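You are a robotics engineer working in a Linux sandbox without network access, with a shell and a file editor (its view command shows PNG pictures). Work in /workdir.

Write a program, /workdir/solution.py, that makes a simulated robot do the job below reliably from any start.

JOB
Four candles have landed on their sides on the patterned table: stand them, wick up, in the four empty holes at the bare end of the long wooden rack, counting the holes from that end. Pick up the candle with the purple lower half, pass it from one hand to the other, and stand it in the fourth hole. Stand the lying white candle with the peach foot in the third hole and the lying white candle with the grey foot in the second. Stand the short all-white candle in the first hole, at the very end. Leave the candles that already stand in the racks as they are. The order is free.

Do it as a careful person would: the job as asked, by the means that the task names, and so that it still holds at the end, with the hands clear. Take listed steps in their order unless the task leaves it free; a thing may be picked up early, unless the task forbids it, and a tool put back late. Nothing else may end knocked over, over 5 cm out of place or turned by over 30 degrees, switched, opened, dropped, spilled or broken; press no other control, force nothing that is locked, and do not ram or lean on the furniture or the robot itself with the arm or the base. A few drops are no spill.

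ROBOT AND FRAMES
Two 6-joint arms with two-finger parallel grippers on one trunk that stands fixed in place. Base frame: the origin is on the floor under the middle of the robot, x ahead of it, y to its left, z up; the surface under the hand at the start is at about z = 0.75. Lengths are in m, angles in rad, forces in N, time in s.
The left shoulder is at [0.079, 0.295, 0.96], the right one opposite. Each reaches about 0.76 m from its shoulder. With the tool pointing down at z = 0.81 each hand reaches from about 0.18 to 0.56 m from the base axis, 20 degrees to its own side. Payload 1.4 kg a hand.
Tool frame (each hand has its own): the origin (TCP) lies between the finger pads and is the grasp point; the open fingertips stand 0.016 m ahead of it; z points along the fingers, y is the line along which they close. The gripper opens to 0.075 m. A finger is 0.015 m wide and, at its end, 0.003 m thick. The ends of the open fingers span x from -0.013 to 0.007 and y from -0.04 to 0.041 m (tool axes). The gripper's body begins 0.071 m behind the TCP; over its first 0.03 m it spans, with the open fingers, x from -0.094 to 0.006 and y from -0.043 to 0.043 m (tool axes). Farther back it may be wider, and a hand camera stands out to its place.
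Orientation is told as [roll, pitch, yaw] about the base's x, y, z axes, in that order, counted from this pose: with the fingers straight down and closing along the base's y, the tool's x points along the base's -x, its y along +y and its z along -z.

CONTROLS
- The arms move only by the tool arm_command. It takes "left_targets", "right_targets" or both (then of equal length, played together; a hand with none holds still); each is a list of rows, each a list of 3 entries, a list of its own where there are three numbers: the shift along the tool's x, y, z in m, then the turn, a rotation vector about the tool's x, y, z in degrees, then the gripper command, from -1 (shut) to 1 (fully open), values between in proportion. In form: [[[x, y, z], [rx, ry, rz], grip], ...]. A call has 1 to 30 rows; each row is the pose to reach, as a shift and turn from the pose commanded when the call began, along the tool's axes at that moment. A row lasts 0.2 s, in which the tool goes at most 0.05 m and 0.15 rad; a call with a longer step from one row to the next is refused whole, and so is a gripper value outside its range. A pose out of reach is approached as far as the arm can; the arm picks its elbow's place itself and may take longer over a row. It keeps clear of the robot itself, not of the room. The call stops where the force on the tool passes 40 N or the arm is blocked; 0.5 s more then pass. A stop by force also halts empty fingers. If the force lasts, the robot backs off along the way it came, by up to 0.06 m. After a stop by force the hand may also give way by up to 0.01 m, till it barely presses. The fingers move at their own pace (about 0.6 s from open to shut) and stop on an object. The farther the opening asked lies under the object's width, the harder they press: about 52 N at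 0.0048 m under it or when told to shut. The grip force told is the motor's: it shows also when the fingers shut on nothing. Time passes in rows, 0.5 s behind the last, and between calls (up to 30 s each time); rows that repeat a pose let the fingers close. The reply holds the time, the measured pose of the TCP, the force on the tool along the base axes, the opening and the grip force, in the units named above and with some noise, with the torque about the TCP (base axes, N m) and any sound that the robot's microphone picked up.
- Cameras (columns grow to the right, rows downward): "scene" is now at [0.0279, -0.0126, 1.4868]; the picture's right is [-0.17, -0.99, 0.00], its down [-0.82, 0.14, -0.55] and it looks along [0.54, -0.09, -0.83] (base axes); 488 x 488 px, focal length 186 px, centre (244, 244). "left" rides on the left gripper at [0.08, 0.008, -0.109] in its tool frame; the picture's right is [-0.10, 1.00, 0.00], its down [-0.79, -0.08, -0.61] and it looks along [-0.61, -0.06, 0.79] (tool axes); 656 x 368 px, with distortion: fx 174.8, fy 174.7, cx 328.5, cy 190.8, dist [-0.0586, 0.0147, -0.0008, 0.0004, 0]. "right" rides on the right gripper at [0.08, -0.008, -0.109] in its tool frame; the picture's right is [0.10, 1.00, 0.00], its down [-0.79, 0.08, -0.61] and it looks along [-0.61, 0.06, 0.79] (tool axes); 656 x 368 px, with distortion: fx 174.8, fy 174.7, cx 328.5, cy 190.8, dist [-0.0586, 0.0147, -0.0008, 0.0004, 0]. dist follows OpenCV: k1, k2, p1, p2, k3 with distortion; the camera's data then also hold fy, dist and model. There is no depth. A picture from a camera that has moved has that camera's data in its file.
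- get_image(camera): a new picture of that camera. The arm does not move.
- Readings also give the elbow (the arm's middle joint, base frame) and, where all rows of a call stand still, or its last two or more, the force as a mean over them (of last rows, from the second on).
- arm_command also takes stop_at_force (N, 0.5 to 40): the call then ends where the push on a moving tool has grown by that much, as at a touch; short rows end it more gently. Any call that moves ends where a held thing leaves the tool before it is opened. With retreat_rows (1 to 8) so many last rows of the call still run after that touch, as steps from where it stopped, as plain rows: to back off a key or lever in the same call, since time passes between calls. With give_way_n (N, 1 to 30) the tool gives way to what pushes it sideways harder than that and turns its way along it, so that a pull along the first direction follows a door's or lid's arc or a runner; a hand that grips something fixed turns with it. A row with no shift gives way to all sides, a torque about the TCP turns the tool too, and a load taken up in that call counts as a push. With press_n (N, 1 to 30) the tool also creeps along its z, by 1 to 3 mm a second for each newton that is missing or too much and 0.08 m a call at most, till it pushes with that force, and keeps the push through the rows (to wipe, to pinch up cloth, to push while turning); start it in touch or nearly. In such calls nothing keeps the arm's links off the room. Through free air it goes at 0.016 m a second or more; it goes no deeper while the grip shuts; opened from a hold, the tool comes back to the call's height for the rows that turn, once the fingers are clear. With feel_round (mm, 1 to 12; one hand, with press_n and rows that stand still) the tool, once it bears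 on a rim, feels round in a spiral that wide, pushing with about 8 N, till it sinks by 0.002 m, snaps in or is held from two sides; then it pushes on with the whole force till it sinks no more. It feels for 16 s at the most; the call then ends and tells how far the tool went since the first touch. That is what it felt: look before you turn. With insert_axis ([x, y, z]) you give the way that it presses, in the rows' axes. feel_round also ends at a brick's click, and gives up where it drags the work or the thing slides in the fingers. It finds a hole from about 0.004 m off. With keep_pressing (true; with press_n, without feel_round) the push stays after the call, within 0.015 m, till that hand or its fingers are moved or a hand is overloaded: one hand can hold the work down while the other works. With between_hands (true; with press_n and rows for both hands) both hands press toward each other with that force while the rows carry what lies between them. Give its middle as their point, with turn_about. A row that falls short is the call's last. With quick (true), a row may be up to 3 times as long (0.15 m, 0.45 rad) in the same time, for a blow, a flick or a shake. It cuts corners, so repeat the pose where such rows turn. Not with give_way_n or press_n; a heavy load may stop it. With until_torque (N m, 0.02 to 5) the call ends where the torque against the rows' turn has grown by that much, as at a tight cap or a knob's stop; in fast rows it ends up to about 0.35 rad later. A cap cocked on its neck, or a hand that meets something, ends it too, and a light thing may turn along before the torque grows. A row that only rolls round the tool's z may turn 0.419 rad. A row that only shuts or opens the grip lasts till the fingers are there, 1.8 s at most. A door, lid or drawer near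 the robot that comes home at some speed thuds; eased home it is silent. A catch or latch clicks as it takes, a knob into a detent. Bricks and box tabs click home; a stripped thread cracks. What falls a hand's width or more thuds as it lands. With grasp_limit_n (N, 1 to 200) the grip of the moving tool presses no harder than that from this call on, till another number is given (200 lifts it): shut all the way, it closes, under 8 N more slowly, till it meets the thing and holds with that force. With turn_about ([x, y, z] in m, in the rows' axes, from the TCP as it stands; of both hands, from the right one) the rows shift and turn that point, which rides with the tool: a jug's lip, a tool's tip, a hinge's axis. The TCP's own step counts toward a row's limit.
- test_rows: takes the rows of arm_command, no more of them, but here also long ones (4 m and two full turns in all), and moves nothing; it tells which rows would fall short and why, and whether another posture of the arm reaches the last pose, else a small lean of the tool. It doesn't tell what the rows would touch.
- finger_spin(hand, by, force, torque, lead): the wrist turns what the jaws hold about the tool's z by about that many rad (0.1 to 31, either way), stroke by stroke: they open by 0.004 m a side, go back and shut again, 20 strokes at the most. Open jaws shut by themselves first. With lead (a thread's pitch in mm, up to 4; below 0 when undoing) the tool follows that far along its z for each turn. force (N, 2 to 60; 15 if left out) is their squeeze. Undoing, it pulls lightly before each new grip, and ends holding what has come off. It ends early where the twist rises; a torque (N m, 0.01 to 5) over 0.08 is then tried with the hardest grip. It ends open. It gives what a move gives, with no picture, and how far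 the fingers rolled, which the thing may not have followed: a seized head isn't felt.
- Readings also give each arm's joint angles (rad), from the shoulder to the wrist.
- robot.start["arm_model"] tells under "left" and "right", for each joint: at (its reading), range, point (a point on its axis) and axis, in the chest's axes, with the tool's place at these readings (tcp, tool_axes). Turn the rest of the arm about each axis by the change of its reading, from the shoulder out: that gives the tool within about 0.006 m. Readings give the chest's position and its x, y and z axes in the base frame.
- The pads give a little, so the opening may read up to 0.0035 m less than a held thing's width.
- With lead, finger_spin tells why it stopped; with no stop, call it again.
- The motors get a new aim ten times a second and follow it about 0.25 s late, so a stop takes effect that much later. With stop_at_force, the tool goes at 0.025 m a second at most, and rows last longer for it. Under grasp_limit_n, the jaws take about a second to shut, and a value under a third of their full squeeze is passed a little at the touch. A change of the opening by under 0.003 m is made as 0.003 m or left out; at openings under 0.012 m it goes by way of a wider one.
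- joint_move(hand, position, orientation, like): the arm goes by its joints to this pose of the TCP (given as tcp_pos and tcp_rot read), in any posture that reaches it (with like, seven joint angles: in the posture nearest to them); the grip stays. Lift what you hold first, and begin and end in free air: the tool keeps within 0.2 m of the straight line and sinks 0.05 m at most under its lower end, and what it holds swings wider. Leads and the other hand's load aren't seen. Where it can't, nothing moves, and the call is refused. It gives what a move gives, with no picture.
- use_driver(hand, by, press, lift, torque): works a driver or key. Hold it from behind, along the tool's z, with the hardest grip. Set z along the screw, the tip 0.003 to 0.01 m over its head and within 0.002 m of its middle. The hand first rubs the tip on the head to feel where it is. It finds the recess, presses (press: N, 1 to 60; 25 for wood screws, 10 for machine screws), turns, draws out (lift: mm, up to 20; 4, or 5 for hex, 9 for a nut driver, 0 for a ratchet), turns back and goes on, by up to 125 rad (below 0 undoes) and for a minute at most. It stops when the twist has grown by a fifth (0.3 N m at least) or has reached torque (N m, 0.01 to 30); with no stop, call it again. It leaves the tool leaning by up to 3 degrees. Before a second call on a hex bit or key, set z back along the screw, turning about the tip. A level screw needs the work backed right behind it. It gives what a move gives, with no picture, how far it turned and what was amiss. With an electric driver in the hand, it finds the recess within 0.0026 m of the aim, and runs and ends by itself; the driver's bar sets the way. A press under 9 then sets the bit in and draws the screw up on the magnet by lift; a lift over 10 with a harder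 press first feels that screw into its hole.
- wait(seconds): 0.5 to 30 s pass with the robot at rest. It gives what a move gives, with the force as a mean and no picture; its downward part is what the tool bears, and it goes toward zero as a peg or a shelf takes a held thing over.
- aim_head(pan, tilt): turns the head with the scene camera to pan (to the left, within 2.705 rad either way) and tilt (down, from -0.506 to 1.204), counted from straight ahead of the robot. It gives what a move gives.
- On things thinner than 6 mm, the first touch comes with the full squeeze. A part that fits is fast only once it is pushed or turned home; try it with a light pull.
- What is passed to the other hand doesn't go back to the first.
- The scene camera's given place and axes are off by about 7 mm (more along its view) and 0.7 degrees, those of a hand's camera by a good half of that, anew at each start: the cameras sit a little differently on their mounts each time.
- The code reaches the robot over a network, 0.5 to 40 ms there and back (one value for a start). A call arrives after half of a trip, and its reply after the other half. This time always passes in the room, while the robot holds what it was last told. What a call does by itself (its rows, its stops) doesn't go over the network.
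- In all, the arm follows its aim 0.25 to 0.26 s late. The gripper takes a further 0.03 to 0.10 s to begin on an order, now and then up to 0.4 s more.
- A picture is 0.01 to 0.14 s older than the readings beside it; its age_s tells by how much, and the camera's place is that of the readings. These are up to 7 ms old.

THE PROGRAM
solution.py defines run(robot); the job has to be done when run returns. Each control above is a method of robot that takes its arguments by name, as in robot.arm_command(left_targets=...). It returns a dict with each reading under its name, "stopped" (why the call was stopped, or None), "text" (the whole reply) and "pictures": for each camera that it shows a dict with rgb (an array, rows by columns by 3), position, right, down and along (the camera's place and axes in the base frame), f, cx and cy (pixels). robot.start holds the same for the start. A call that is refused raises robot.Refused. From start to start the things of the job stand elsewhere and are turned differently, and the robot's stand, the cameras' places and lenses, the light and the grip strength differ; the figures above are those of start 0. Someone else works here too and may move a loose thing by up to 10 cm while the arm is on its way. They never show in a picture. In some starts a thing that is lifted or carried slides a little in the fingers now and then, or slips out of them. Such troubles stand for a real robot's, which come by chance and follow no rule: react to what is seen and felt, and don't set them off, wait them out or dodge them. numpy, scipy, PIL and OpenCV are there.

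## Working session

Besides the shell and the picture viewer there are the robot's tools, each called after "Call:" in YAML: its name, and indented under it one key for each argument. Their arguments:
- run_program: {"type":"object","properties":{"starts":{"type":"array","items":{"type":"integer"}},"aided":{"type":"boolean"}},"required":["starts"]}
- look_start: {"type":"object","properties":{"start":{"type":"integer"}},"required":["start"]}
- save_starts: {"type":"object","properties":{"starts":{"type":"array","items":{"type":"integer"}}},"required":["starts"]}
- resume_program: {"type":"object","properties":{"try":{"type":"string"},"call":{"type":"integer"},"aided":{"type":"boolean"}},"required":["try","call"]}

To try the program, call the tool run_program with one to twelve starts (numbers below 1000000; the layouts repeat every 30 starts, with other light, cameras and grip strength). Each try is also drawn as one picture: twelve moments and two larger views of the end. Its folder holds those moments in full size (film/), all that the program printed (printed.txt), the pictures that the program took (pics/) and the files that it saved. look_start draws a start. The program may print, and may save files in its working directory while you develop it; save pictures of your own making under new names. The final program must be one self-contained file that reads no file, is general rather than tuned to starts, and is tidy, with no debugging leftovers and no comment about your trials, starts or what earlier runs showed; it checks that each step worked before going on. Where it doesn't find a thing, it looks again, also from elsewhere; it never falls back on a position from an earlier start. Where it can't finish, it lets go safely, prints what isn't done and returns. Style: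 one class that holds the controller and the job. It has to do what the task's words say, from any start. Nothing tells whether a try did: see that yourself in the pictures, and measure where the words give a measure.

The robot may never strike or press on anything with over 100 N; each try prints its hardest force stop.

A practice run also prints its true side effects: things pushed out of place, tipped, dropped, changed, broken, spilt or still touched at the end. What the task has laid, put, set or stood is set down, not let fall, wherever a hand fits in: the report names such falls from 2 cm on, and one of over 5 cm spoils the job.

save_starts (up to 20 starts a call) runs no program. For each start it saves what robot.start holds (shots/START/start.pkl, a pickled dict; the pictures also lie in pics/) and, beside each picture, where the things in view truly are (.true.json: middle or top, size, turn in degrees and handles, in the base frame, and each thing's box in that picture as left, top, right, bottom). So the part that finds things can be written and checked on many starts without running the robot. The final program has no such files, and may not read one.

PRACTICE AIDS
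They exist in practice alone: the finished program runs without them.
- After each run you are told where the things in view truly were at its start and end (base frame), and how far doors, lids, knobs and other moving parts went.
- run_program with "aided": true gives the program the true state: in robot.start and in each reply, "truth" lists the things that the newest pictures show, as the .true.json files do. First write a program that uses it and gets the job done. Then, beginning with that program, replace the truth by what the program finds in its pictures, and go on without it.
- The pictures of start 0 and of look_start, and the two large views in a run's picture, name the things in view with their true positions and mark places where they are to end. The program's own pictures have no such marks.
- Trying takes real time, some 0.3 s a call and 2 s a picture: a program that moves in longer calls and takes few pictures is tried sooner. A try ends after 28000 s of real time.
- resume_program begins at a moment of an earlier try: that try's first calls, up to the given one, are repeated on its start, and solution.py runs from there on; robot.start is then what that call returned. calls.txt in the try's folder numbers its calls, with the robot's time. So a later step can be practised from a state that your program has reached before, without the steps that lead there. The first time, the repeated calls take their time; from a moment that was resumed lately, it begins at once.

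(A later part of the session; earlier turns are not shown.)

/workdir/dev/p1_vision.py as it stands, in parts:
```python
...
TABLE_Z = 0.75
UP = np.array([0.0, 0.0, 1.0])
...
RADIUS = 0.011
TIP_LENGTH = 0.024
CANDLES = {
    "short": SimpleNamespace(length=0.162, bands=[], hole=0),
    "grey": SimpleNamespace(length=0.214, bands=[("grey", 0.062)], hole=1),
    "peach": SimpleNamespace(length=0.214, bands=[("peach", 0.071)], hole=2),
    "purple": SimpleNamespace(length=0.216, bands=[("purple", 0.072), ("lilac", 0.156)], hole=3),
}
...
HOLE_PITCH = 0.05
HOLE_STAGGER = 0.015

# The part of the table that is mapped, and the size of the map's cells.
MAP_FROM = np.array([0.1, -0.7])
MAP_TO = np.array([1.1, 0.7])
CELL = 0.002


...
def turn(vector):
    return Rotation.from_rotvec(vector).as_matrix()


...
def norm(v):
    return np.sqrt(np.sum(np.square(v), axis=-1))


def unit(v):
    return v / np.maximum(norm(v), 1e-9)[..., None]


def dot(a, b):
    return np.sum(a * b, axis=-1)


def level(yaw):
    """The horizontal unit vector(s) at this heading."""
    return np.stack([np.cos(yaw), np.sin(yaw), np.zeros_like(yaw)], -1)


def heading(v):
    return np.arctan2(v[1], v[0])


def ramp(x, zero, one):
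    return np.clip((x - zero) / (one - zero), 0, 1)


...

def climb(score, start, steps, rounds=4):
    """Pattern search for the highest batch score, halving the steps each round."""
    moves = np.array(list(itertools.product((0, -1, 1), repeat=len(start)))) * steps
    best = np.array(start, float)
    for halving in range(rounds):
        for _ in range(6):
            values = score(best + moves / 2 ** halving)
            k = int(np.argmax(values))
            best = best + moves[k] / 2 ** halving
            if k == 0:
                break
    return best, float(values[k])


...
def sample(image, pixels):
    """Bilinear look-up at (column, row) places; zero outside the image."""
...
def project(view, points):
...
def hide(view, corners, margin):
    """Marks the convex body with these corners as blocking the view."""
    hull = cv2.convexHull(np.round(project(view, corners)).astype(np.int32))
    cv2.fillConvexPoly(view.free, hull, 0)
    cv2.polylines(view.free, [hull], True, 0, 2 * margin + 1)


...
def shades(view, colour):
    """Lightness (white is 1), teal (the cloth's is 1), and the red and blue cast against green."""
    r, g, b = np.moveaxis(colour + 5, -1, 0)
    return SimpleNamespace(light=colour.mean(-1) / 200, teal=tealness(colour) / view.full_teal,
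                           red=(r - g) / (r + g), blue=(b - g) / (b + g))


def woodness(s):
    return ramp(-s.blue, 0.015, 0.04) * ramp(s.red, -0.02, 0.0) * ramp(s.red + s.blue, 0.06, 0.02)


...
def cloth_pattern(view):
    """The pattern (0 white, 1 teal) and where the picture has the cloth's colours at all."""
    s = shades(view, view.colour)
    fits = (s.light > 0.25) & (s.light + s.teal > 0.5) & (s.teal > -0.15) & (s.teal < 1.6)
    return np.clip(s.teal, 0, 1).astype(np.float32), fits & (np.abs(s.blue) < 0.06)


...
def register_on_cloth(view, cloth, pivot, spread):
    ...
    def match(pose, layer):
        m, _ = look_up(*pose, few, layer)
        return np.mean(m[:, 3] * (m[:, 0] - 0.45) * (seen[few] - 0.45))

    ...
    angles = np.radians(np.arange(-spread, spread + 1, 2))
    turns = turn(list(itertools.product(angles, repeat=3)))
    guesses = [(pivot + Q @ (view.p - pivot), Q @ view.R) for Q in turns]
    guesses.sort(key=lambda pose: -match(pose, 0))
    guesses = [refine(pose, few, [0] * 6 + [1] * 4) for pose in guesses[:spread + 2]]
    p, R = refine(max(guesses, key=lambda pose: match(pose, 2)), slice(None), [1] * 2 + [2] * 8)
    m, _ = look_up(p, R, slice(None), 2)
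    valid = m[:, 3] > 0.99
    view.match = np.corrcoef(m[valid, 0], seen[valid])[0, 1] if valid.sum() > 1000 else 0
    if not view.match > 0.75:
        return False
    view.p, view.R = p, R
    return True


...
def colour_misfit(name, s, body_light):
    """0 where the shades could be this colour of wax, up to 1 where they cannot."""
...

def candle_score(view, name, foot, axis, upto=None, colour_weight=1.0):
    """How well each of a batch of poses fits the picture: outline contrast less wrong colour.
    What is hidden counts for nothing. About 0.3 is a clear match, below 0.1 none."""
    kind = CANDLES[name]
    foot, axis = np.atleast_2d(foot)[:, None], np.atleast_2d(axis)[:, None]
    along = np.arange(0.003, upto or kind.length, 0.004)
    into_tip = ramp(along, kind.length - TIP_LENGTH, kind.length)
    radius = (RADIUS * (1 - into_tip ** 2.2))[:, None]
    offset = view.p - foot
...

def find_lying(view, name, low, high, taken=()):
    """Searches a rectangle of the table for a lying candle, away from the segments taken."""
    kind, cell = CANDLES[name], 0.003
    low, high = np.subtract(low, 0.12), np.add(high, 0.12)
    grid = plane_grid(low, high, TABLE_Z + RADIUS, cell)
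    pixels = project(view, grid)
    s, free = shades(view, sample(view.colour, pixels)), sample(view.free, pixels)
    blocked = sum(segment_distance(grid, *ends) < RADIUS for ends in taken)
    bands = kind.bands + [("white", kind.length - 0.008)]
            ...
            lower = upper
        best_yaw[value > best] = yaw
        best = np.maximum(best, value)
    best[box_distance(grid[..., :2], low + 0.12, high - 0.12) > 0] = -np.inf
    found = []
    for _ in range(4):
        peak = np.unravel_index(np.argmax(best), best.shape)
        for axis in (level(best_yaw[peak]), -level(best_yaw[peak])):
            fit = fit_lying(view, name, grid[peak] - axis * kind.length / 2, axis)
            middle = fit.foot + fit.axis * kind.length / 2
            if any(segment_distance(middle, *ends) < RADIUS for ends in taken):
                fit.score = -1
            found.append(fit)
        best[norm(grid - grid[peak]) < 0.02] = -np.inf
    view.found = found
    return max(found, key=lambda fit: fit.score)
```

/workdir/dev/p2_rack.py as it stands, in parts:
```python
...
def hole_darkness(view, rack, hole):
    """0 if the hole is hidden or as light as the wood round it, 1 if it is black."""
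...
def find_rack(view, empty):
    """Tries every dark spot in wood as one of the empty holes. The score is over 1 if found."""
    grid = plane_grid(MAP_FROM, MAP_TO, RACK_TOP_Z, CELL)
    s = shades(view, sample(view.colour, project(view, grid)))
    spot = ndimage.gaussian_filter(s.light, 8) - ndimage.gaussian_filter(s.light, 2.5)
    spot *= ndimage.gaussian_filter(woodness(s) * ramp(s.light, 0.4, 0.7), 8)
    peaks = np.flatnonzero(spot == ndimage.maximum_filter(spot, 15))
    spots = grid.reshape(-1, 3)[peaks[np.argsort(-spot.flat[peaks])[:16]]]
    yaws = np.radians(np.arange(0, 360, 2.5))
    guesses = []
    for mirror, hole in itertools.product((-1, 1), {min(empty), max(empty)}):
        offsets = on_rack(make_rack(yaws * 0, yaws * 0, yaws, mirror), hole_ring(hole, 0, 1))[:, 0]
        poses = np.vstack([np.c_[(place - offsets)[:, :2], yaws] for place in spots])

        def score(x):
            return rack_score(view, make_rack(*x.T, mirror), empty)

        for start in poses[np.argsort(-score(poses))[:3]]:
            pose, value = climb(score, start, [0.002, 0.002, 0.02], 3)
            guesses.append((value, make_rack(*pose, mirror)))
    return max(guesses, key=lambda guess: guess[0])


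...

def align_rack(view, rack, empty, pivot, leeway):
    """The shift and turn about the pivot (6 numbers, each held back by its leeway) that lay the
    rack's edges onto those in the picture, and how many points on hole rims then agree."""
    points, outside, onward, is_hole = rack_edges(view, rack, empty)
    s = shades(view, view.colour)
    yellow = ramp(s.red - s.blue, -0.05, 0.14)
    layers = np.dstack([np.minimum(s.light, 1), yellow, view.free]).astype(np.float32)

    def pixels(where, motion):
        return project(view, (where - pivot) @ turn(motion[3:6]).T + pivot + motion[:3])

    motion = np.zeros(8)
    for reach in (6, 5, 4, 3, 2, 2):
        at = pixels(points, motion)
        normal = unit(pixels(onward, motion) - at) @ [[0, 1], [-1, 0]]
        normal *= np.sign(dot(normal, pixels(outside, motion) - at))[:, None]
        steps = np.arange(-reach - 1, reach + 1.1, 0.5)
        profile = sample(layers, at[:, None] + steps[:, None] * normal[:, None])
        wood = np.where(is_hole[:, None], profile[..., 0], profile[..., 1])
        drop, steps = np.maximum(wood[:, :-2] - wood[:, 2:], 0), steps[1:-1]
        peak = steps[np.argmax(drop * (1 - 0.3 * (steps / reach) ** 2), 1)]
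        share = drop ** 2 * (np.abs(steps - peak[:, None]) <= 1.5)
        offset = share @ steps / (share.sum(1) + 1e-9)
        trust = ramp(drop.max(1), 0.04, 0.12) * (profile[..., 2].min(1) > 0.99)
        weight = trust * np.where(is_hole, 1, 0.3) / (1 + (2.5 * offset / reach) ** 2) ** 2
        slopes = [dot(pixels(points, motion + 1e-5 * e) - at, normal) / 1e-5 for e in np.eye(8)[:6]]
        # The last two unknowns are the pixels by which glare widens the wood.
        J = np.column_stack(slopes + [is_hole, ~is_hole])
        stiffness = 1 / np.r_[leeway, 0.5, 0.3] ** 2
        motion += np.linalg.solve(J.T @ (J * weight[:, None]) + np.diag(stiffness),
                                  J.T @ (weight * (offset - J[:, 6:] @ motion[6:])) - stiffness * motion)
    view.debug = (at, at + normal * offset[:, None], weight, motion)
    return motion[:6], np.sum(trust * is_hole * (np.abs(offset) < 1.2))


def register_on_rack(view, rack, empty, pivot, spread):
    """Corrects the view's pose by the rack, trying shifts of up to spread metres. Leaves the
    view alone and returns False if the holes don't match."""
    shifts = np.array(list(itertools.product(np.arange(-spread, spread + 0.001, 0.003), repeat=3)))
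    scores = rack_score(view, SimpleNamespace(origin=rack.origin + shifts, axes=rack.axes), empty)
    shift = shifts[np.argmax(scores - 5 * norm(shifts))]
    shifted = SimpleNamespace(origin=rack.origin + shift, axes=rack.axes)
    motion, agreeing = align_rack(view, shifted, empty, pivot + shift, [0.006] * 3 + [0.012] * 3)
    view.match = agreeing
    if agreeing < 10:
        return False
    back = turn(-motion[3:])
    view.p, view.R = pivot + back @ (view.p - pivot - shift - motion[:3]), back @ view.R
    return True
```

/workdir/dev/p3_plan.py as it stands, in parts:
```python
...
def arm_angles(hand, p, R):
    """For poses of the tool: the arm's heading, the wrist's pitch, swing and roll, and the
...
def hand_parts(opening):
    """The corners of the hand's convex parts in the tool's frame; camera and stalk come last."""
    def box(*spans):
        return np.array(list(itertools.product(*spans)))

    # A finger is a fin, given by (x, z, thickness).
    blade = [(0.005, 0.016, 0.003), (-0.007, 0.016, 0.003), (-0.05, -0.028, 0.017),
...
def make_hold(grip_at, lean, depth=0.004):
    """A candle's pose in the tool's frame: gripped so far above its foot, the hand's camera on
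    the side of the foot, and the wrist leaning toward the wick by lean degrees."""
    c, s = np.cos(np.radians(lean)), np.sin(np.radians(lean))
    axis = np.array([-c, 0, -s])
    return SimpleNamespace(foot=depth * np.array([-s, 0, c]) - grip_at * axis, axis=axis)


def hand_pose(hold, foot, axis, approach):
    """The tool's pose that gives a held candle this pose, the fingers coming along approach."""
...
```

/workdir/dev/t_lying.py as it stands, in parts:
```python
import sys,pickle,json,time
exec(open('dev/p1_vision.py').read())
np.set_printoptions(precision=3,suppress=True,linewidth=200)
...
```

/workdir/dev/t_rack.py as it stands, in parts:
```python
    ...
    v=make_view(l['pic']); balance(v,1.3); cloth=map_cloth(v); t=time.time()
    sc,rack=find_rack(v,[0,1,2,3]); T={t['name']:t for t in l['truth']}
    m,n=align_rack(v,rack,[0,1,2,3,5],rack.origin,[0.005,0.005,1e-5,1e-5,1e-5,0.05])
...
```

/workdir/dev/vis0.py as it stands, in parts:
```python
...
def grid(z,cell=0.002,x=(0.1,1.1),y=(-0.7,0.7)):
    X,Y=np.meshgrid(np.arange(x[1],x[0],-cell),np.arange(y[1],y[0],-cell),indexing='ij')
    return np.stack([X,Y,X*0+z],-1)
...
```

View /workdir/v/a.png

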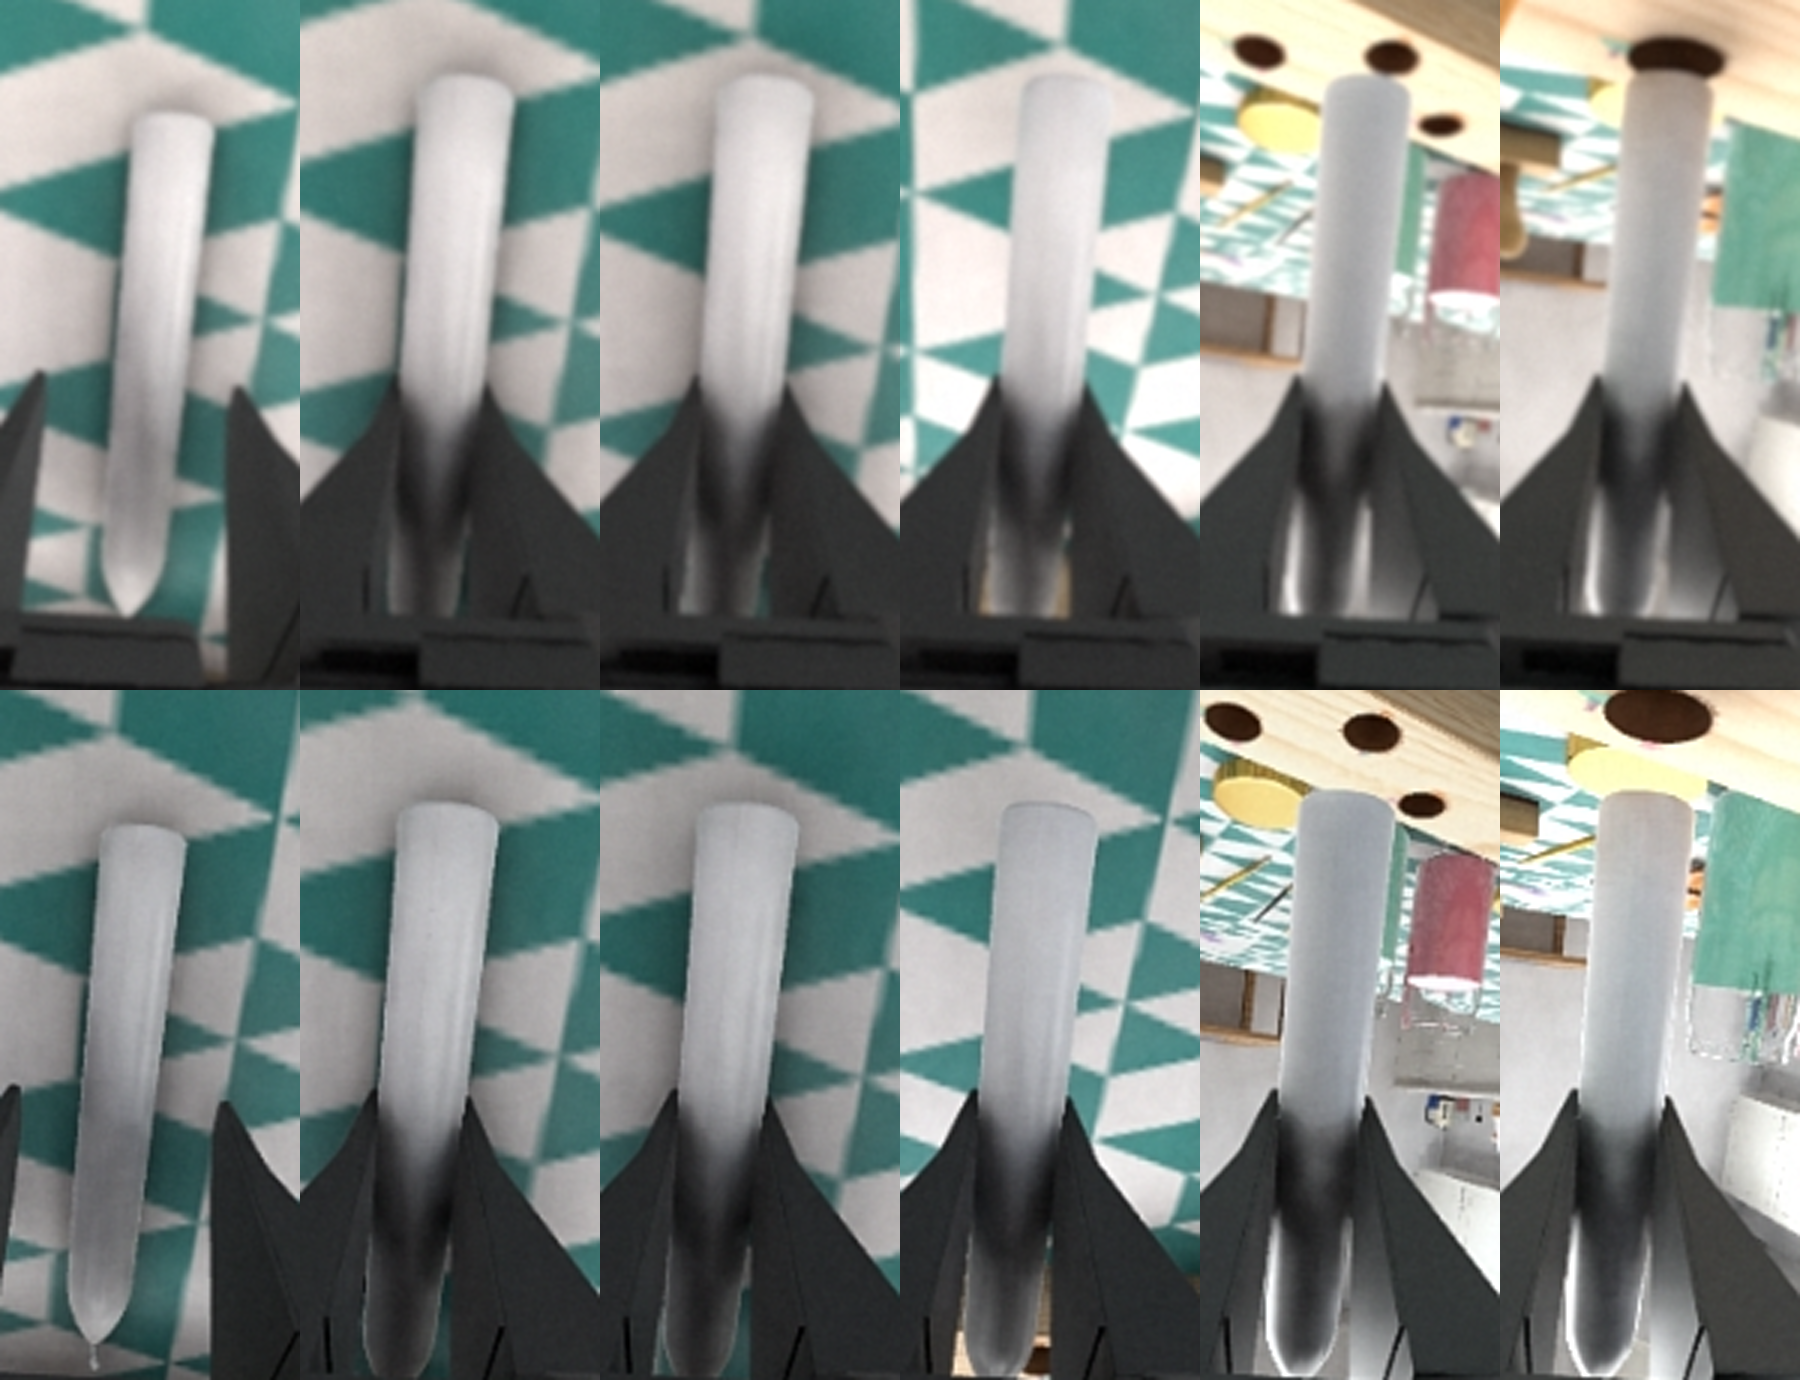

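```bash
cd /workdir; cat > dev/t_hand.py <<'E'
exec(open('/workdir/dev/lib.py').read())
from scipy.spatial import cKDTree
def dense(o):
    t=np.linspace(0,1,25)[:,None]
    return np.vstack([a+t*(b-a) for part in hand_parts(o) for a,b in itertools.combinations(part,2)])
G,Rv=dense(0.04),dense(0.05)
for Lg,ag in [(0.035,-10),(0.035,0),(0.045,-10),(0.15,0),(0.165,10)]:
  for phi in (50,60,70,80):
    o=f'Lg {Lg} ag {ag} phi {phi}: '
    for t in (15,35,55,75):
      for x in (0.33,0.38):
        T=np.radians(t); P=np.radians(phi)
        u=np.array([np.cos(T),0,np.sin(T)]); d=np.array([np.sin(T),0,-np.cos(T)]); y=np.array([0,1.,0])
        F=np.array([x,0,0.9])-0.07*u
        pg,Rg=hand_pose(make_hold(Lg,ag),F,u,d*np.cos(P)+y*np.sin(P)); pr,Rr=hand_pose(make_hold(0.092,22,0),F,u,d*np.cos(P)-y*np.sin(P))
        rg=min(arm_angles('right',pg-Rg[:,2]*b,Rg)[1] for b in (0,0.06)); rr=min(arm_angles('left',pr-Rr[:,2]*b,Rr)[1] for b in (0,0.06))
        o+=f' t{t}x{x}:{rg:.2f},{rr:.2f}'
    print(o,'gap',round(cKDTree(pg+G@Rg.T).query(pr+Rv@Rr.T)[0].min(),3))
E
python dev/t_hand.py
```

```text
Lg 0.035 ag -10 phi 50:  t15x0.33:0.42,0.53 t15x0.38:0.59,0.35 t35x0.33:0.15,0.86 t35x0.38:0.30,0.81 t55x0.33:-0.05,0.82 t55x0.38:0.11,1.00 t75x0.33:-0.84,0.51 t75x0.38:-0.56,0.65 gap 0.013
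Lg 0.035 ag -10 phi 60:  t15x0.33:0.30,0.54 t15x0.38:0.49,0.37 t35x0.33:0.09,0.67 t35x0.38:0.27,0.65 t55x0.33:-0.14,0.83 t55x0.38:0.03,0.79 t75x0.33:-0.87,0.53 t75x0.38:-0.58,0.69 gap 0.013
Lg 0.035 ag -10 phi 70:  t15x0.33:0.22,0.38 t15x0.38:0.42,0.30 t35x0.33:0.10,0.49 t35x0.38:0.29,0.48 t55x0.33:-0.38,0.62 t55x0.38:-0.17,0.59 t75x0.33:-0.84,0.59 t75x0.38:-0.59,0.72 gap 0.011
Lg 0.035 ag -10 phi 80:  t15x0.33:0.09,0.23 t15x0.38:0.25,0.06 t35x0.33:-0.27,0.32 t35x0.38:-0.07,0.32 t55x0.33:-0.60,0.43 t55x0.38:-0.39,0.42 t75x0.33:-0.85,0.56 t75x0.38:-0.65,0.53 gap 0.012
Lg 0.035 ag 0 phi 50:  t15x0.33:0.62,0.53 t15x0.38:0.81,0.35 t35x0.33:0.35,0.86 t35x0.38:0.51,0.81 t55x0.33:0.10,0.82 t55x0.38:0.26,1.00 t75x0.33:-0.08,0.51 t75x0.38:0.05,0.65 gap 0.001
Lg 0.035 ag 0 phi 60:  t15x0.33:0.52,0.54 t15x0.38:0.64,0.37 t35x0.33:0.30,0.67 t35x0.38:0.48,0.65 t55x0.33:0.10,0.83 t55x0.38:0.28,0.79 t75x0.33:-0.17,0.53 t75x0.38:0.01,0.69 gap 0.005
Lg 0.035 ag 0 phi 70:  t15x0.33:0.44,0.38 t15x0.38:0.45,0.30 t35x0.33:0.28,0.49 t35x0.38:0.48,0.48 t55x0.33:0.15,0.62 t55x0.38:0.35,0.59 t75x0.33:-0.18,0.59 t75x0.38:0.01,0.72 gap 0.005
Lg 0.035 ag 0 phi 80:  t15x0.33:0.32,0.23 t15x0.38:0.28,0.06 t35x0.33:0.27,0.32 t35x0.38:0.33,0.32 t55x0.33:0.10,0.43 t55x0.38:0.25,0.42 t75x0.33:-0.16,0.56 t75x0.38:0.02,0.53 gap 0.005
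Lg 0.045 ag -10 phi 50:  t15x0.33:0.46,0.53 t15x0.38:0.63,0.35 t35x0.33:0.19,0.86 t35x0.38:0.34,0.81 t55x0.33:-0.03,0.82 t55x0.38:0.13,1.00 t75x0.33:-0.75,0.51 t75x0.38:-0.49,0.65 gap 0.006
Lg 0.045 ag -10 phi 60:  t15x0.33:0.34,0.54 t15x0.38:0.53,0.37 t35x0.33:0.13,0.67 t35x0.38:0.31,0.65 t55x0.33:-0.03,0.83 t55x0.38:0.11,0.79 t75x0.33:-0.79,0.53 t75x0.38:-0.52,0.69 gap 0.006
Lg 0.045 ag -10 phi 70:  t15x0.33:0.26,0.38 t15x0.38:0.46,0.30 t35x0.33:0.13,0.49 t35x0.38:0.32,0.48 t55x0.33:-0.29,0.62 t55x0.38:-0.10,0.59 t75x0.33:-0.78,0.59 t75x0.38:-0.54,0.72 gap 0.005
Lg 0.045 ag -10 phi 80:  t15x0.33:0.13,0.23 t15x0.38:0.29,0.06 t35x0.33:-0.20,0.32 t35x0.38:-0.02,0.32 t55x0.33:-0.53,0.43 t55x0.38:-0.34,0.42 t75x0.33:-0.81,0.56 t75x0.38:-0.61,0.53 gap 0.004
Lg 0.15 ag 0 phi 50:  t15x0.33:0.81,0.53 t15x0.38:0.78,0.35 t35x0.33:0.84,0.86 t35x0.38:0.90,0.81 t55x0.33:0.53,0.82 t55x0.38:0.68,1.00 t75x0.33:0.23,0.51 t75x0.38:0.36,0.65 gap 0.0
Lg 0.15 ag 0 phi 60:  t15x0.33:0.61,0.54 t15x0.38:0.59,0.37 t35x0.33:0.71,0.67 t35x0.38:0.68,0.65 t55x0.33:0.51,0.83 t55x0.38:0.69,0.79 t75x0.33:0.24,0.53 t75x0.38:0.40,0.69 gap 0.0
Lg 0.15 ag 0 phi 70:  t15x0.33:0.42,0.38 t15x0.38:0.41,0.30 t35x0.33:0.50,0.49 t35x0.38:0.47,0.48 t55x0.33:0.54,0.62 t55x0.38:0.54,0.59 t75x0.33:0.30,0.59 t75x0.38:0.48,0.72 gap 0.001
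Lg 0.15 ag 0 phi 80:  t15x0.33:0.25,0.23 t15x0.38:0.24,0.06 t35x0.33:0.30,0.32 t35x0.38:0.28,0.32 t55x0.33:0.35,0.43 t55x0.38:0.32,0.42 t75x0.33:0.40,0.56 t75x0.38:0.37,0.53 gap 0.001
Lg 0.165 ag 10 phi 50:  t15x0.33:0.69,0.53 t15x0.38:0.51,0.35 t35x0.33:0.87,0.86 t35x0.38:0.84,0.81 t55x0.33:0.83,0.82 t55x0.38:0.98,1.00 t75x0.33:0.49,0.51 t75x0.38:0.62,0.65 gap 0.001
Lg 0.165 ag 10 phi 60:  t15x0.33:0.55,0.54 t15x0.38:0.54,0.37 t35x0.33:0.65,0.67 t35x0.38:0.63,0.65 t55x0.33:0.78,0.83 t55x0.38:0.74,0.79 t75x0.33:0.51,0.53 t75x0.38:0.66,0.69 gap 0.001
Lg 0.165 ag 10 phi 70:  t15x0.33:0.37,0.38 t15x0.38:0.36,0.30 t35x0.33:0.45,0.49 t35x0.38:0.43,0.48 t55x0.33:0.55,0.62 t55x0.38:0.52,0.59 t75x0.33:0.57,0.59 t75x0.38:0.62,0.72 gap 0.0
Lg 0.165 ag 10 phi 80:  t15x0.33:0.19,0.23 t15x0.38:0.18,0.06 t35x0.33:0.26,0.32 t35x0.38:0.25,0.32 t55x0.33:0.34,0.43 t55x0.38:0.31,0.42 t75x0.33:0.43,0.56 t75x0.38:0.39,0.53 gap 0.001
```

```bash
cd /workdir; python - <<'E'
import re
s=open('dev/p1_vision.py').read()
a=s.index('def candle_score'); b=s.index('def find_lying')
s=s[:a]+'''def candle_score(view, name, foot, axis, colour_weight=1.0):
    """How well each of a batch of poses fits the picture: outline contrast, less edges across
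    the wax and wrong colour. What is hidden counts for nothing. About 0.3 is a clear match."""
    kind = CANDLES[name]
    foot, axis = np.atleast_2d(foot)[:, None], np.atleast_2d(axis)[:, None]
    along = np.arange(0.002, kind.length, 0.003)
    into_tip = ramp(along, kind.length - TIP_LENGTH, kind.length)
    radius = (RADIUS * (1 - into_tip ** 2.2))[:, None]
    offset = view.p - foot
    height = dot(offset, axis)[..., None]
    toward, distance = unit(offset - height * axis), norm(offset - height * axis)[..., None]
    across = np.cross(axis, toward)
    middle = foot + along[:, None] * axis
    pixel = np.maximum((middle - view.p) @ view.R[:, 2], 0.02)[..., None] / view.focal[0]

    def step(first, second):
        size = norm(first - second) / (norm(first + second) / 2 + 40)
        return size / (size + 0.1)

    def contrast(inner, outer):
        a, b = project(view, inner), project(view, outer)
        seen = sample(view.free, a) * sample(view.free, b)
        return ((step(sample(view.colour, a), sample(view.colour, b)) - 0.3) * seen).sum(1)

    tangent = middle + toward * radius ** 2 / distance
    half = radius * np.sqrt(np.maximum(1 - (radius / distance) ** 2, 0))
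    total = sum(contrast(tangent + side * (half - pixel), tangent + side * (half + pixel)) / 2
                for side in (across, -across))
    angles = np.linspace(-1, 1, 9)[:, None]
    rim = foot + (RADIUS - 0.0005) * (np.sin(angles) * across + np.cos(angles) * toward * np.sign(height))
    total += contrast(rim + axis * pixel[:, :1], rim - axis * pixel[:, :1]) * 0.7

    lines = np.array([-0.5, 0, 0.5])[:, None, None, None]
    inside = project(view, middle + (lines * across + 0.8 * toward) * radius)
    colours, free = sample(view.colour, inside), sample(view.free, inside)
    body = along > (kind.bands[0][1] if kind.bands else 0)
    body_light = (colours.mean(-1) * free)[..., body].sum((0, 2)) / 200 + 0.9
    body_light /= free[..., body].sum((0, 2)) + 1
    lower = 0
    for colour, upper in kind.bands + [("white", kind.length)]:
        band = (along > lower) & (along <= upper)
        wax, seen = colours[:, :, band], free[..., band]
        misfit = colour_misfit(colour, shades(view, wax), body_light[:, None])
        edges = np.maximum(step(wax[:, :, :-3], wax[:, :, 1:-2]) - 0.3, 0) * seen[..., 2:-1]
        total -= colour_weight * (misfit * seen).mean(0).sum(1) + edges.mean(0).sum(1)
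        lower = upper + 0.006
    return total / len(along)


def fit_candle(view, name, candle, sideways, pivot_at, play, colour_weight=1.0):
    """The best-fitting pose, with its score, that the candle takes by sliding along its axis, and
    by moving and swinging sideways by about play. It swings about pivot_at above its foot."""
    sideways = unit(sideways - dot(sideways, candle.axis) * candle.axis)
    pivot = candle.foot + pivot_at * candle.axis
    pixel = norm(pivot - view.p) / view.focal[0]

    def pose(x):
        axes = np.cos(x[:, 2:]) * candle.axis + np.sin(x[:, 2:]) * sideways
        return pivot + x[:, 1:2] * sideways + (x[:, :1] - pivot_at) * axes, axes

    def score(x):
        return candle_score(view, name, *pose(x), colour_weight)

    count = int(play / (1.7 * pixel)) + 1
    shifts = np.linspace(-play, play, 2 * count + 1)
    tries = np.array([(0, shift, swing / pivot_at) for shift in shifts for swing in shifts])
    tries = tries[np.argmax(score(tries))] + np.outer(np.arange(-0.03, 0.03, 0.7 * pixel), [1, 0, 0])
    best, value = climb(score, tries[np.argmax(score(tries))], pixel * np.array([0.7, 0.7, 1 / pivot_at]), 3)
    foot, axis = pose(best[None])
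    return SimpleNamespace(foot=foot[0], axis=axis[0], score=value)


def fit_lying(view, name, candle, play=0.008, pivot_at=None):
    """The best-fitting pose on the table close to the given one."""
    flat = SimpleNamespace(foot=np.r_[candle.foot[:2], TABLE_Z + RADIUS], axis=level(heading(candle.axis)))
    return fit_candle(view, name, flat, np.cross(UP, flat.axis), pivot_at or CANDLES[name].length / 2, play)


'''+s[b:]
s=s.replace("fit = fit_lying(view, name, grid[peak] - axis * kind.length / 2, axis)","fit = fit_lying(view, name, SimpleNamespace(foot=grid[peak] - axis * kind.length / 2, axis=axis))")
s=s.replace("    view.found = found\n","    view.found = found  #DEV\n")
s=s.replace('''    view.match = np.corrcoef(m[valid, 0], seen[valid])[0, 1] if valid.sum() > 1000 else 0
    if not view.match > 0.75:
''','''    view.match = np.corrcoef(m[valid, 0], seen[valid])[0, 1] if valid.sum() > 1000 else 0  #DEV
    if valid.sum() < 1000 or not np.corrcoef(m[valid, 0], seen[valid])[0, 1] > 0.75:
''')
s=s.replace('''    hull = cv2.convexHull(np.round(project(view, corners)).astype(np.int32))
    cv2.fillConvexPoly(view.free, hull, 0)
    cv2.polylines(view.free, [hull], True, 0, 2 * margin + 1)
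''','''    corners = corners[unit(corners - view.p) @ view.R[:, 2] > 0.2]
    if len(corners):
        hull = cv2.convexHull(np.round(project(view, corners)).astype(np.int32))
        cv2.fillConvexPoly(view.free, hull, 0)
        cv2.polylines(view.free, [hull], True, 0, 2 * margin + 1)
''')
s=s.replace('''def climb(score''','''def box_corners(*spans):
    return np.array(list(itertools.product(*spans)))


def candle_points(name, candle, count=2):
    """Evenly spaced points on a candle's axis, from its foot to its tip."""
    return candle.foot + np.linspace(0, CANDLES[name].length, count)[:, None] * candle.axis


def climb(score''')
open('dev/p1_vision.py','w').write(s)

s=open('dev/p2_rack.py').read()
a=s.index("    s = shades(view, view.colour)\n    yellow"); b=s.index("        weight = trust")
s=s[:a]+'''
    def pixels(where, motion):
        return project(view, (where - pivot) @ turn(motion[3:6]).T + pivot + motion[:3])

    motion = np.zeros(8)
    for reach in (6, 5, 4, 3, 2, 2):
        at = pixels(points, motion)
        normal = unit(pixels(onward, motion) - at) @ [[0, 1], [-1, 0]]
        normal *= np.sign(dot(normal, pixels(outside, motion) - at))[:, None]
        offset, trust = wood_edges(view, at, normal, reach)
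'''+s[b:]
s=s.replace("def align_rack(",'''def wood_edges(view, at, normal, reach):
    """How far along each normal, within reach pixels, the wood ends, and how surely (0 to 1)."""
    steps = np.arange(-reach - 2, reach + 2.1, 0.5)
    pixels = at[:, None] + steps[:, None] * normal[:, None]
    colours = sample(view.colour, pixels)
    before = shades(view, colours[:, :-6])
    change = norm(colours[:, 2:-4] - colours[:, 4:-2]) / (norm(colours).max(1)[:, None] + 40)
    wooden = woodness(before) * ramp(before.light / (before.light.max(1)[:, None] + 0.01), 0.5, 0.7)
    steps = steps[3:-3]
    peak = steps[np.argmax(change * wooden * (1 - 0.3 * (steps / reach) ** 2), 1)]
    for _ in range(2):
        share = change ** 2 * ramp(np.abs(steps - peak[:, None]), 2.0, 1.5)
        peak = share @ steps / (share.sum(1) + 1e-9)
    return peak, ramp((change * wooden).max(1), 0.025, 0.07) * (sample(view.free, pixels[:, 3:-3]).min(1) > 0.99)


def align_rack(''')
s=s.replace("weight, motion)\n","weight, motion)  #DEV\n").replace("    view.match = agreeing\n","    view.match = agreeing  #DEV\n")
s=s.replace('''    return max(guesses, key=lambda guess: guess[0])
''','''    value, rack = max(guesses, key=lambda guess: guess[0])
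    dark = [hole for hole in range(HOLES_USED) if hole_darkness(view, rack, hole) > 0.4]
    motion, agreeing = align_rack(view, rack, dark, rack.origin, [0.01, 0.01, 1e-6, 1e-6, 1e-6, 0.1])
    view.rack_score = value  #DEV
    if value < 0.7 or agreeing < 12:
        return None
    return SimpleNamespace(origin=rack.origin + motion[:3], axes=rack.axes @ turn(motion[3:]).T)
''').replace("as one of the empty holes. The score is over 1 if found.","as one of the empty holes. None if there is no rack.")
open('dev/p2_rack.py','w').write(s)
s=open('dev/p1_vision.py').read()
s=s.replace("HOLE_STAGGER = 0.015\n","""HOLE_STAGGER = 0.015
HOLES_USED = 6

# The plate that the arms stand on, and where a hand waits out of the head camera's way.
PLATE = ((-0.2, 0.16), (-0.42, 0.42), (0.86, 0.9))
PARK = np.array([0.25, 0.45, 1.0])
""")
open('dev/p1_vision.py','w').write(s)
s=open('dev/p3_plan.py').read()
s=s.replace('''    def box(*spans):
        return np.array(list(itertools.product(*spans)))

''','').replace("[box((","[box_corners((").replace("  box((","  box_corners((")
s+='''

def with_tool(candle, p, R):
    """A candle's pose in the tool's frame, taken to the frame in which the tool has this pose."""
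    return SimpleNamespace(foot=p + R @ candle.foot, axis=R @ candle.axis)


def in_tool(candle, p, R):
    return SimpleNamespace(foot=(candle.foot - p) @ R, axis=candle.axis @ R)


def grip_height(hold):
    return -hold.foot @ hold.axis


def standing_holds():
    """Holds, with their merit, in which the hand's camera stays off the table as the candle is
    stood up and sees its foot; the steeper it looks down on the foot, the better."""
    holds = []
    for grip_at, lean in itertools.product(np.arange(0.06, 0.1, 0.004), range(6, 25, 3)):
        hold = make_hold(grip_at, lean)
        eye = np.array([0.08, 0, -0.109]) - hold.foot
        if eye @ hold.axis > 0.03 and eye[0] > -0.003:
            holds.append((hold, 30 * eye @ hold.axis))
    return holds


def passing_holds():
    """Holds, with their merit, that leave room on the candle for the other hand."""
    return [(make_hold(0.033, lean), -lean / 10) for lean in range(-15, -2, 3)]


def moving_holds(name):
    """Any holds near the middle, either way round, with their merit."""
    length, holds = CANDLES[name].length, []
    for share, lean in itertools.product(np.arange(0.2, 0.81, 0.1), (-20, -10, 0, 10)):
        hold, merit = make_hold(share * length, lean), -2 * abs(share - 0.45) - abs(lean) / 50
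        holds += [(hold, merit), (SimpleNamespace(foot=hold.foot + length * hold.axis, axis=-hold.axis), merit - 0.5)]
    return holds
'''
open('dev/p3_plan.py','w').write(s)
E
sed -i 's/c=fit_lying(v,.short.,c.foot,c.axis);/c=fit_lying(v,"short",c,0.008,0.035 if i==4 else None);/; s/^        if i>4:/        if i>=4: hide(v,p+np.vstack(hand_parts(0.022)[:4])@R.T,3)\n        if i>4:/' dev/t_rack.py
sed -i 's/sc,rack=find_rack(v,\[0,1,2,3\]);/rack=find_rack(v,[0,1,2,3]); sc=v.rack_score;/; 3,7d' dev/t_rack.py; python dev/t_rack.py
```

```text
432
007_start4 1.19 [-2.04  20.177 24.   ] [ 0.022  1.     1.    -0.022] [0.65, 0.67, 0.66, 0.67, 0.28, 0.67, 0.03] [ 0.028 -0.     0.     0.    -0.     0.16 ] 120.0 0.4258723258972168
1 high 0.95 [ 1.453 13.616  2.054] [ 2.418 -0.606  2.045] 0.10 [ 77.58   10.609 160.156] [-1.     0.017  0.01 ] 0.45
3 pre3 0.93 [ 3.999 15.099  2.74 ] [ 2.536 -0.577  2.125] 0.07 [65.12   5.227 58.841] [-0.948  0.009 -0.319] 0.34
4 shut 0.92 [ 4.305 15.381  2.499] [ 2.454 -0.511  2.175] 0.08 [73.068  0.961 37.184] [-0.947  0.012 -0.322] 0.20
7 up 102.00 [-4.44  15.174 -5.382] [2.551 1.36  0.788] 0.07 mid [-102.4    5.1  161.9] true [-101.    5.  160.] tilt 14.0 13
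8 hover 109.05 [-4.496 15.009 -5.965] [2.439 1.704 1.09 ] 0.03 mid [ 1.8 -0.1 95.1] true [ 4.  1. 93.] tilt 4.2 5
12 hover 91.99 [-4.165 14.915 -5.97 ] [2.421 1.924 1.259] 0.02 mid [ 4.9  0.4 87.5] true [ 7.  2. 86.] tilt 4.3 5
14 hover 91.09 [-3.238 15.149 -6.239] [2.36  2.019 1.26 ] 0.02 mid [ 3.6  0.4 86.7] true [ 6.  2. 85.] tilt 3.7 4
16 hover 94.30 [-3.832 13.69  -5.517] [2.535 2.037 1.234] 0.02 mid [ 1.7 -1.2 87.6] true [ 4.  1. 86.] tilt 3.1 4
18 hover 91.64 [-2.174 14.039 -6.436] [2.395 1.897 1.219] 0.02 mid [ 1.7 -0.4 87.4] true [ 3.  1. 86.] tilt 2.3 3
20 ins 92.01 [-3.572 12.411 -5.385] [2.729 1.973 1.243] 0.02 mid [-1.  -2.6 88.2] true [ 2.  0. 86.] tilt 1.6 2
22 ins 90.61 [-2.339 14.569 -5.864] [2.397 1.81  1.212] 0.02 mid [-0.1 -0.5 84.6] true [ 2.  0. 83.] tilt 1.5 2
24 ins 88.64 [-2.231 14.033 -5.983] [2.344 1.75  1.235] 0.02 mid [-0.1 -0.3 81.3] true [ 2.  1. 80.] tilt 1.5 2
007_start7 1.37 [-2.654 21.047 24.   ] [ 0.001  1.     1.    -0.001] [0.81, 0.82, 0.82, 0.82, 0.2, 0.81, 0.04] [-0.     0.003  0.     0.    -0.     0.004] 120.0 0.4208352565765381
1 high 0.96 [-2.631 18.797 -8.458] [-0.11  -0.039 -0.654] 0.10 [ 71.491  -0.415 149.79 ] [-1.    -0.009  0.001] 0.51
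3 pre3 0.94 [-3.799 19.867 -8.677] [-0.002 -0.402 -0.764] 0.08 [61.699 -1.192 44.836] [-0.947 -0.012 -0.32 ] 0.38
4 shut 0.93 [-3.443 19.031 -8.973] [-0.003 -0.419 -0.688] 0.08 [67.962 -1.264 23.284] [-0.946 -0.006 -0.324] 0.21
7 up 115.00 [ 0.055 23.961 -5.259] [-0.369  0.662 -1.279] 0.07 mid [-105.3    4.7  173.2] true [-105.    6.  170.] tilt 13.1 13
8 hover 118.83 [-0.309 23.484 -4.198] [-0.446  0.795 -1.179] 0.03 mid [ -1.2   0.1 108.8] true [  0.   2. 106.] tilt 3.3 3
12 hover 117.00 [-0.145 23.352 -4.543] [-0.478  0.746 -1.205] 0.02 mid [  2.1   1.4 101.7] true [  4.   3. 100.] tilt 2.8 2
14 hover 117.13 [ 0.688 24.138 -3.542] [-0.462  0.544 -1.167] 0.02 mid [  0.2   0.4 100.1] true [ 1.  2. 97.] tilt 2.5 2
16 hover 114.00 [ 0.428 23.946 -3.33 ] [-0.51   0.418 -1.211] 0.02 mid [-0.4 -0.8 97.1] true [ 1.  0. 94.] tilt 2.4 2
18 hover 107.61 [ 0.819 24.05  -3.438] [-0.622  0.443 -1.257] 0.02 mid [-0.8 -0.9 93.8] true [ 0.  0. 91.] tilt 2.4 2
20 ins 95.00 [ 1.092 24.778 -3.666] [-0.515  0.344 -1.221] 0.02 mid [-0.5 -0.3 89.4] true [ 0.  0. 87.] tilt 2.1 2
22 ins 93.67 [ 1.234 24.761 -3.421] [-0.686  0.348 -1.219] 0.02 mid [ 0.9  0.2 89. ] true [ 1.  1. 86.] tilt 1.6 2
24 ins 94.69 [ 1.147 24.948 -3.7  ] [-0.721  0.331 -1.256] 0.02 mid [ 0.6  0.9 84.2] true [ 1.  1. 82.] tilt 1.7 2
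008_start12 1.22 [-3.89  17.372 24.   ] [-0.004  1.     1.     0.004] [0.8, 0.83, 0.81, 0.81, 0.18, 0.81, 0.08] [ 0.045 -0.005 -0.    -0.    -0.     0.262] 111.14215 0.38927531242370605
008_start19 0.87 [11.155  1.537 24.   ] [ 0.006  1.     1.    -0.006] [0.73, 0.75, 0.73, 0.73, 0.26, 0.74, 0.04] [ 0.141 -0.032  0.     0.    -0.     0.713] 83.28737 0.38282203674316406
```

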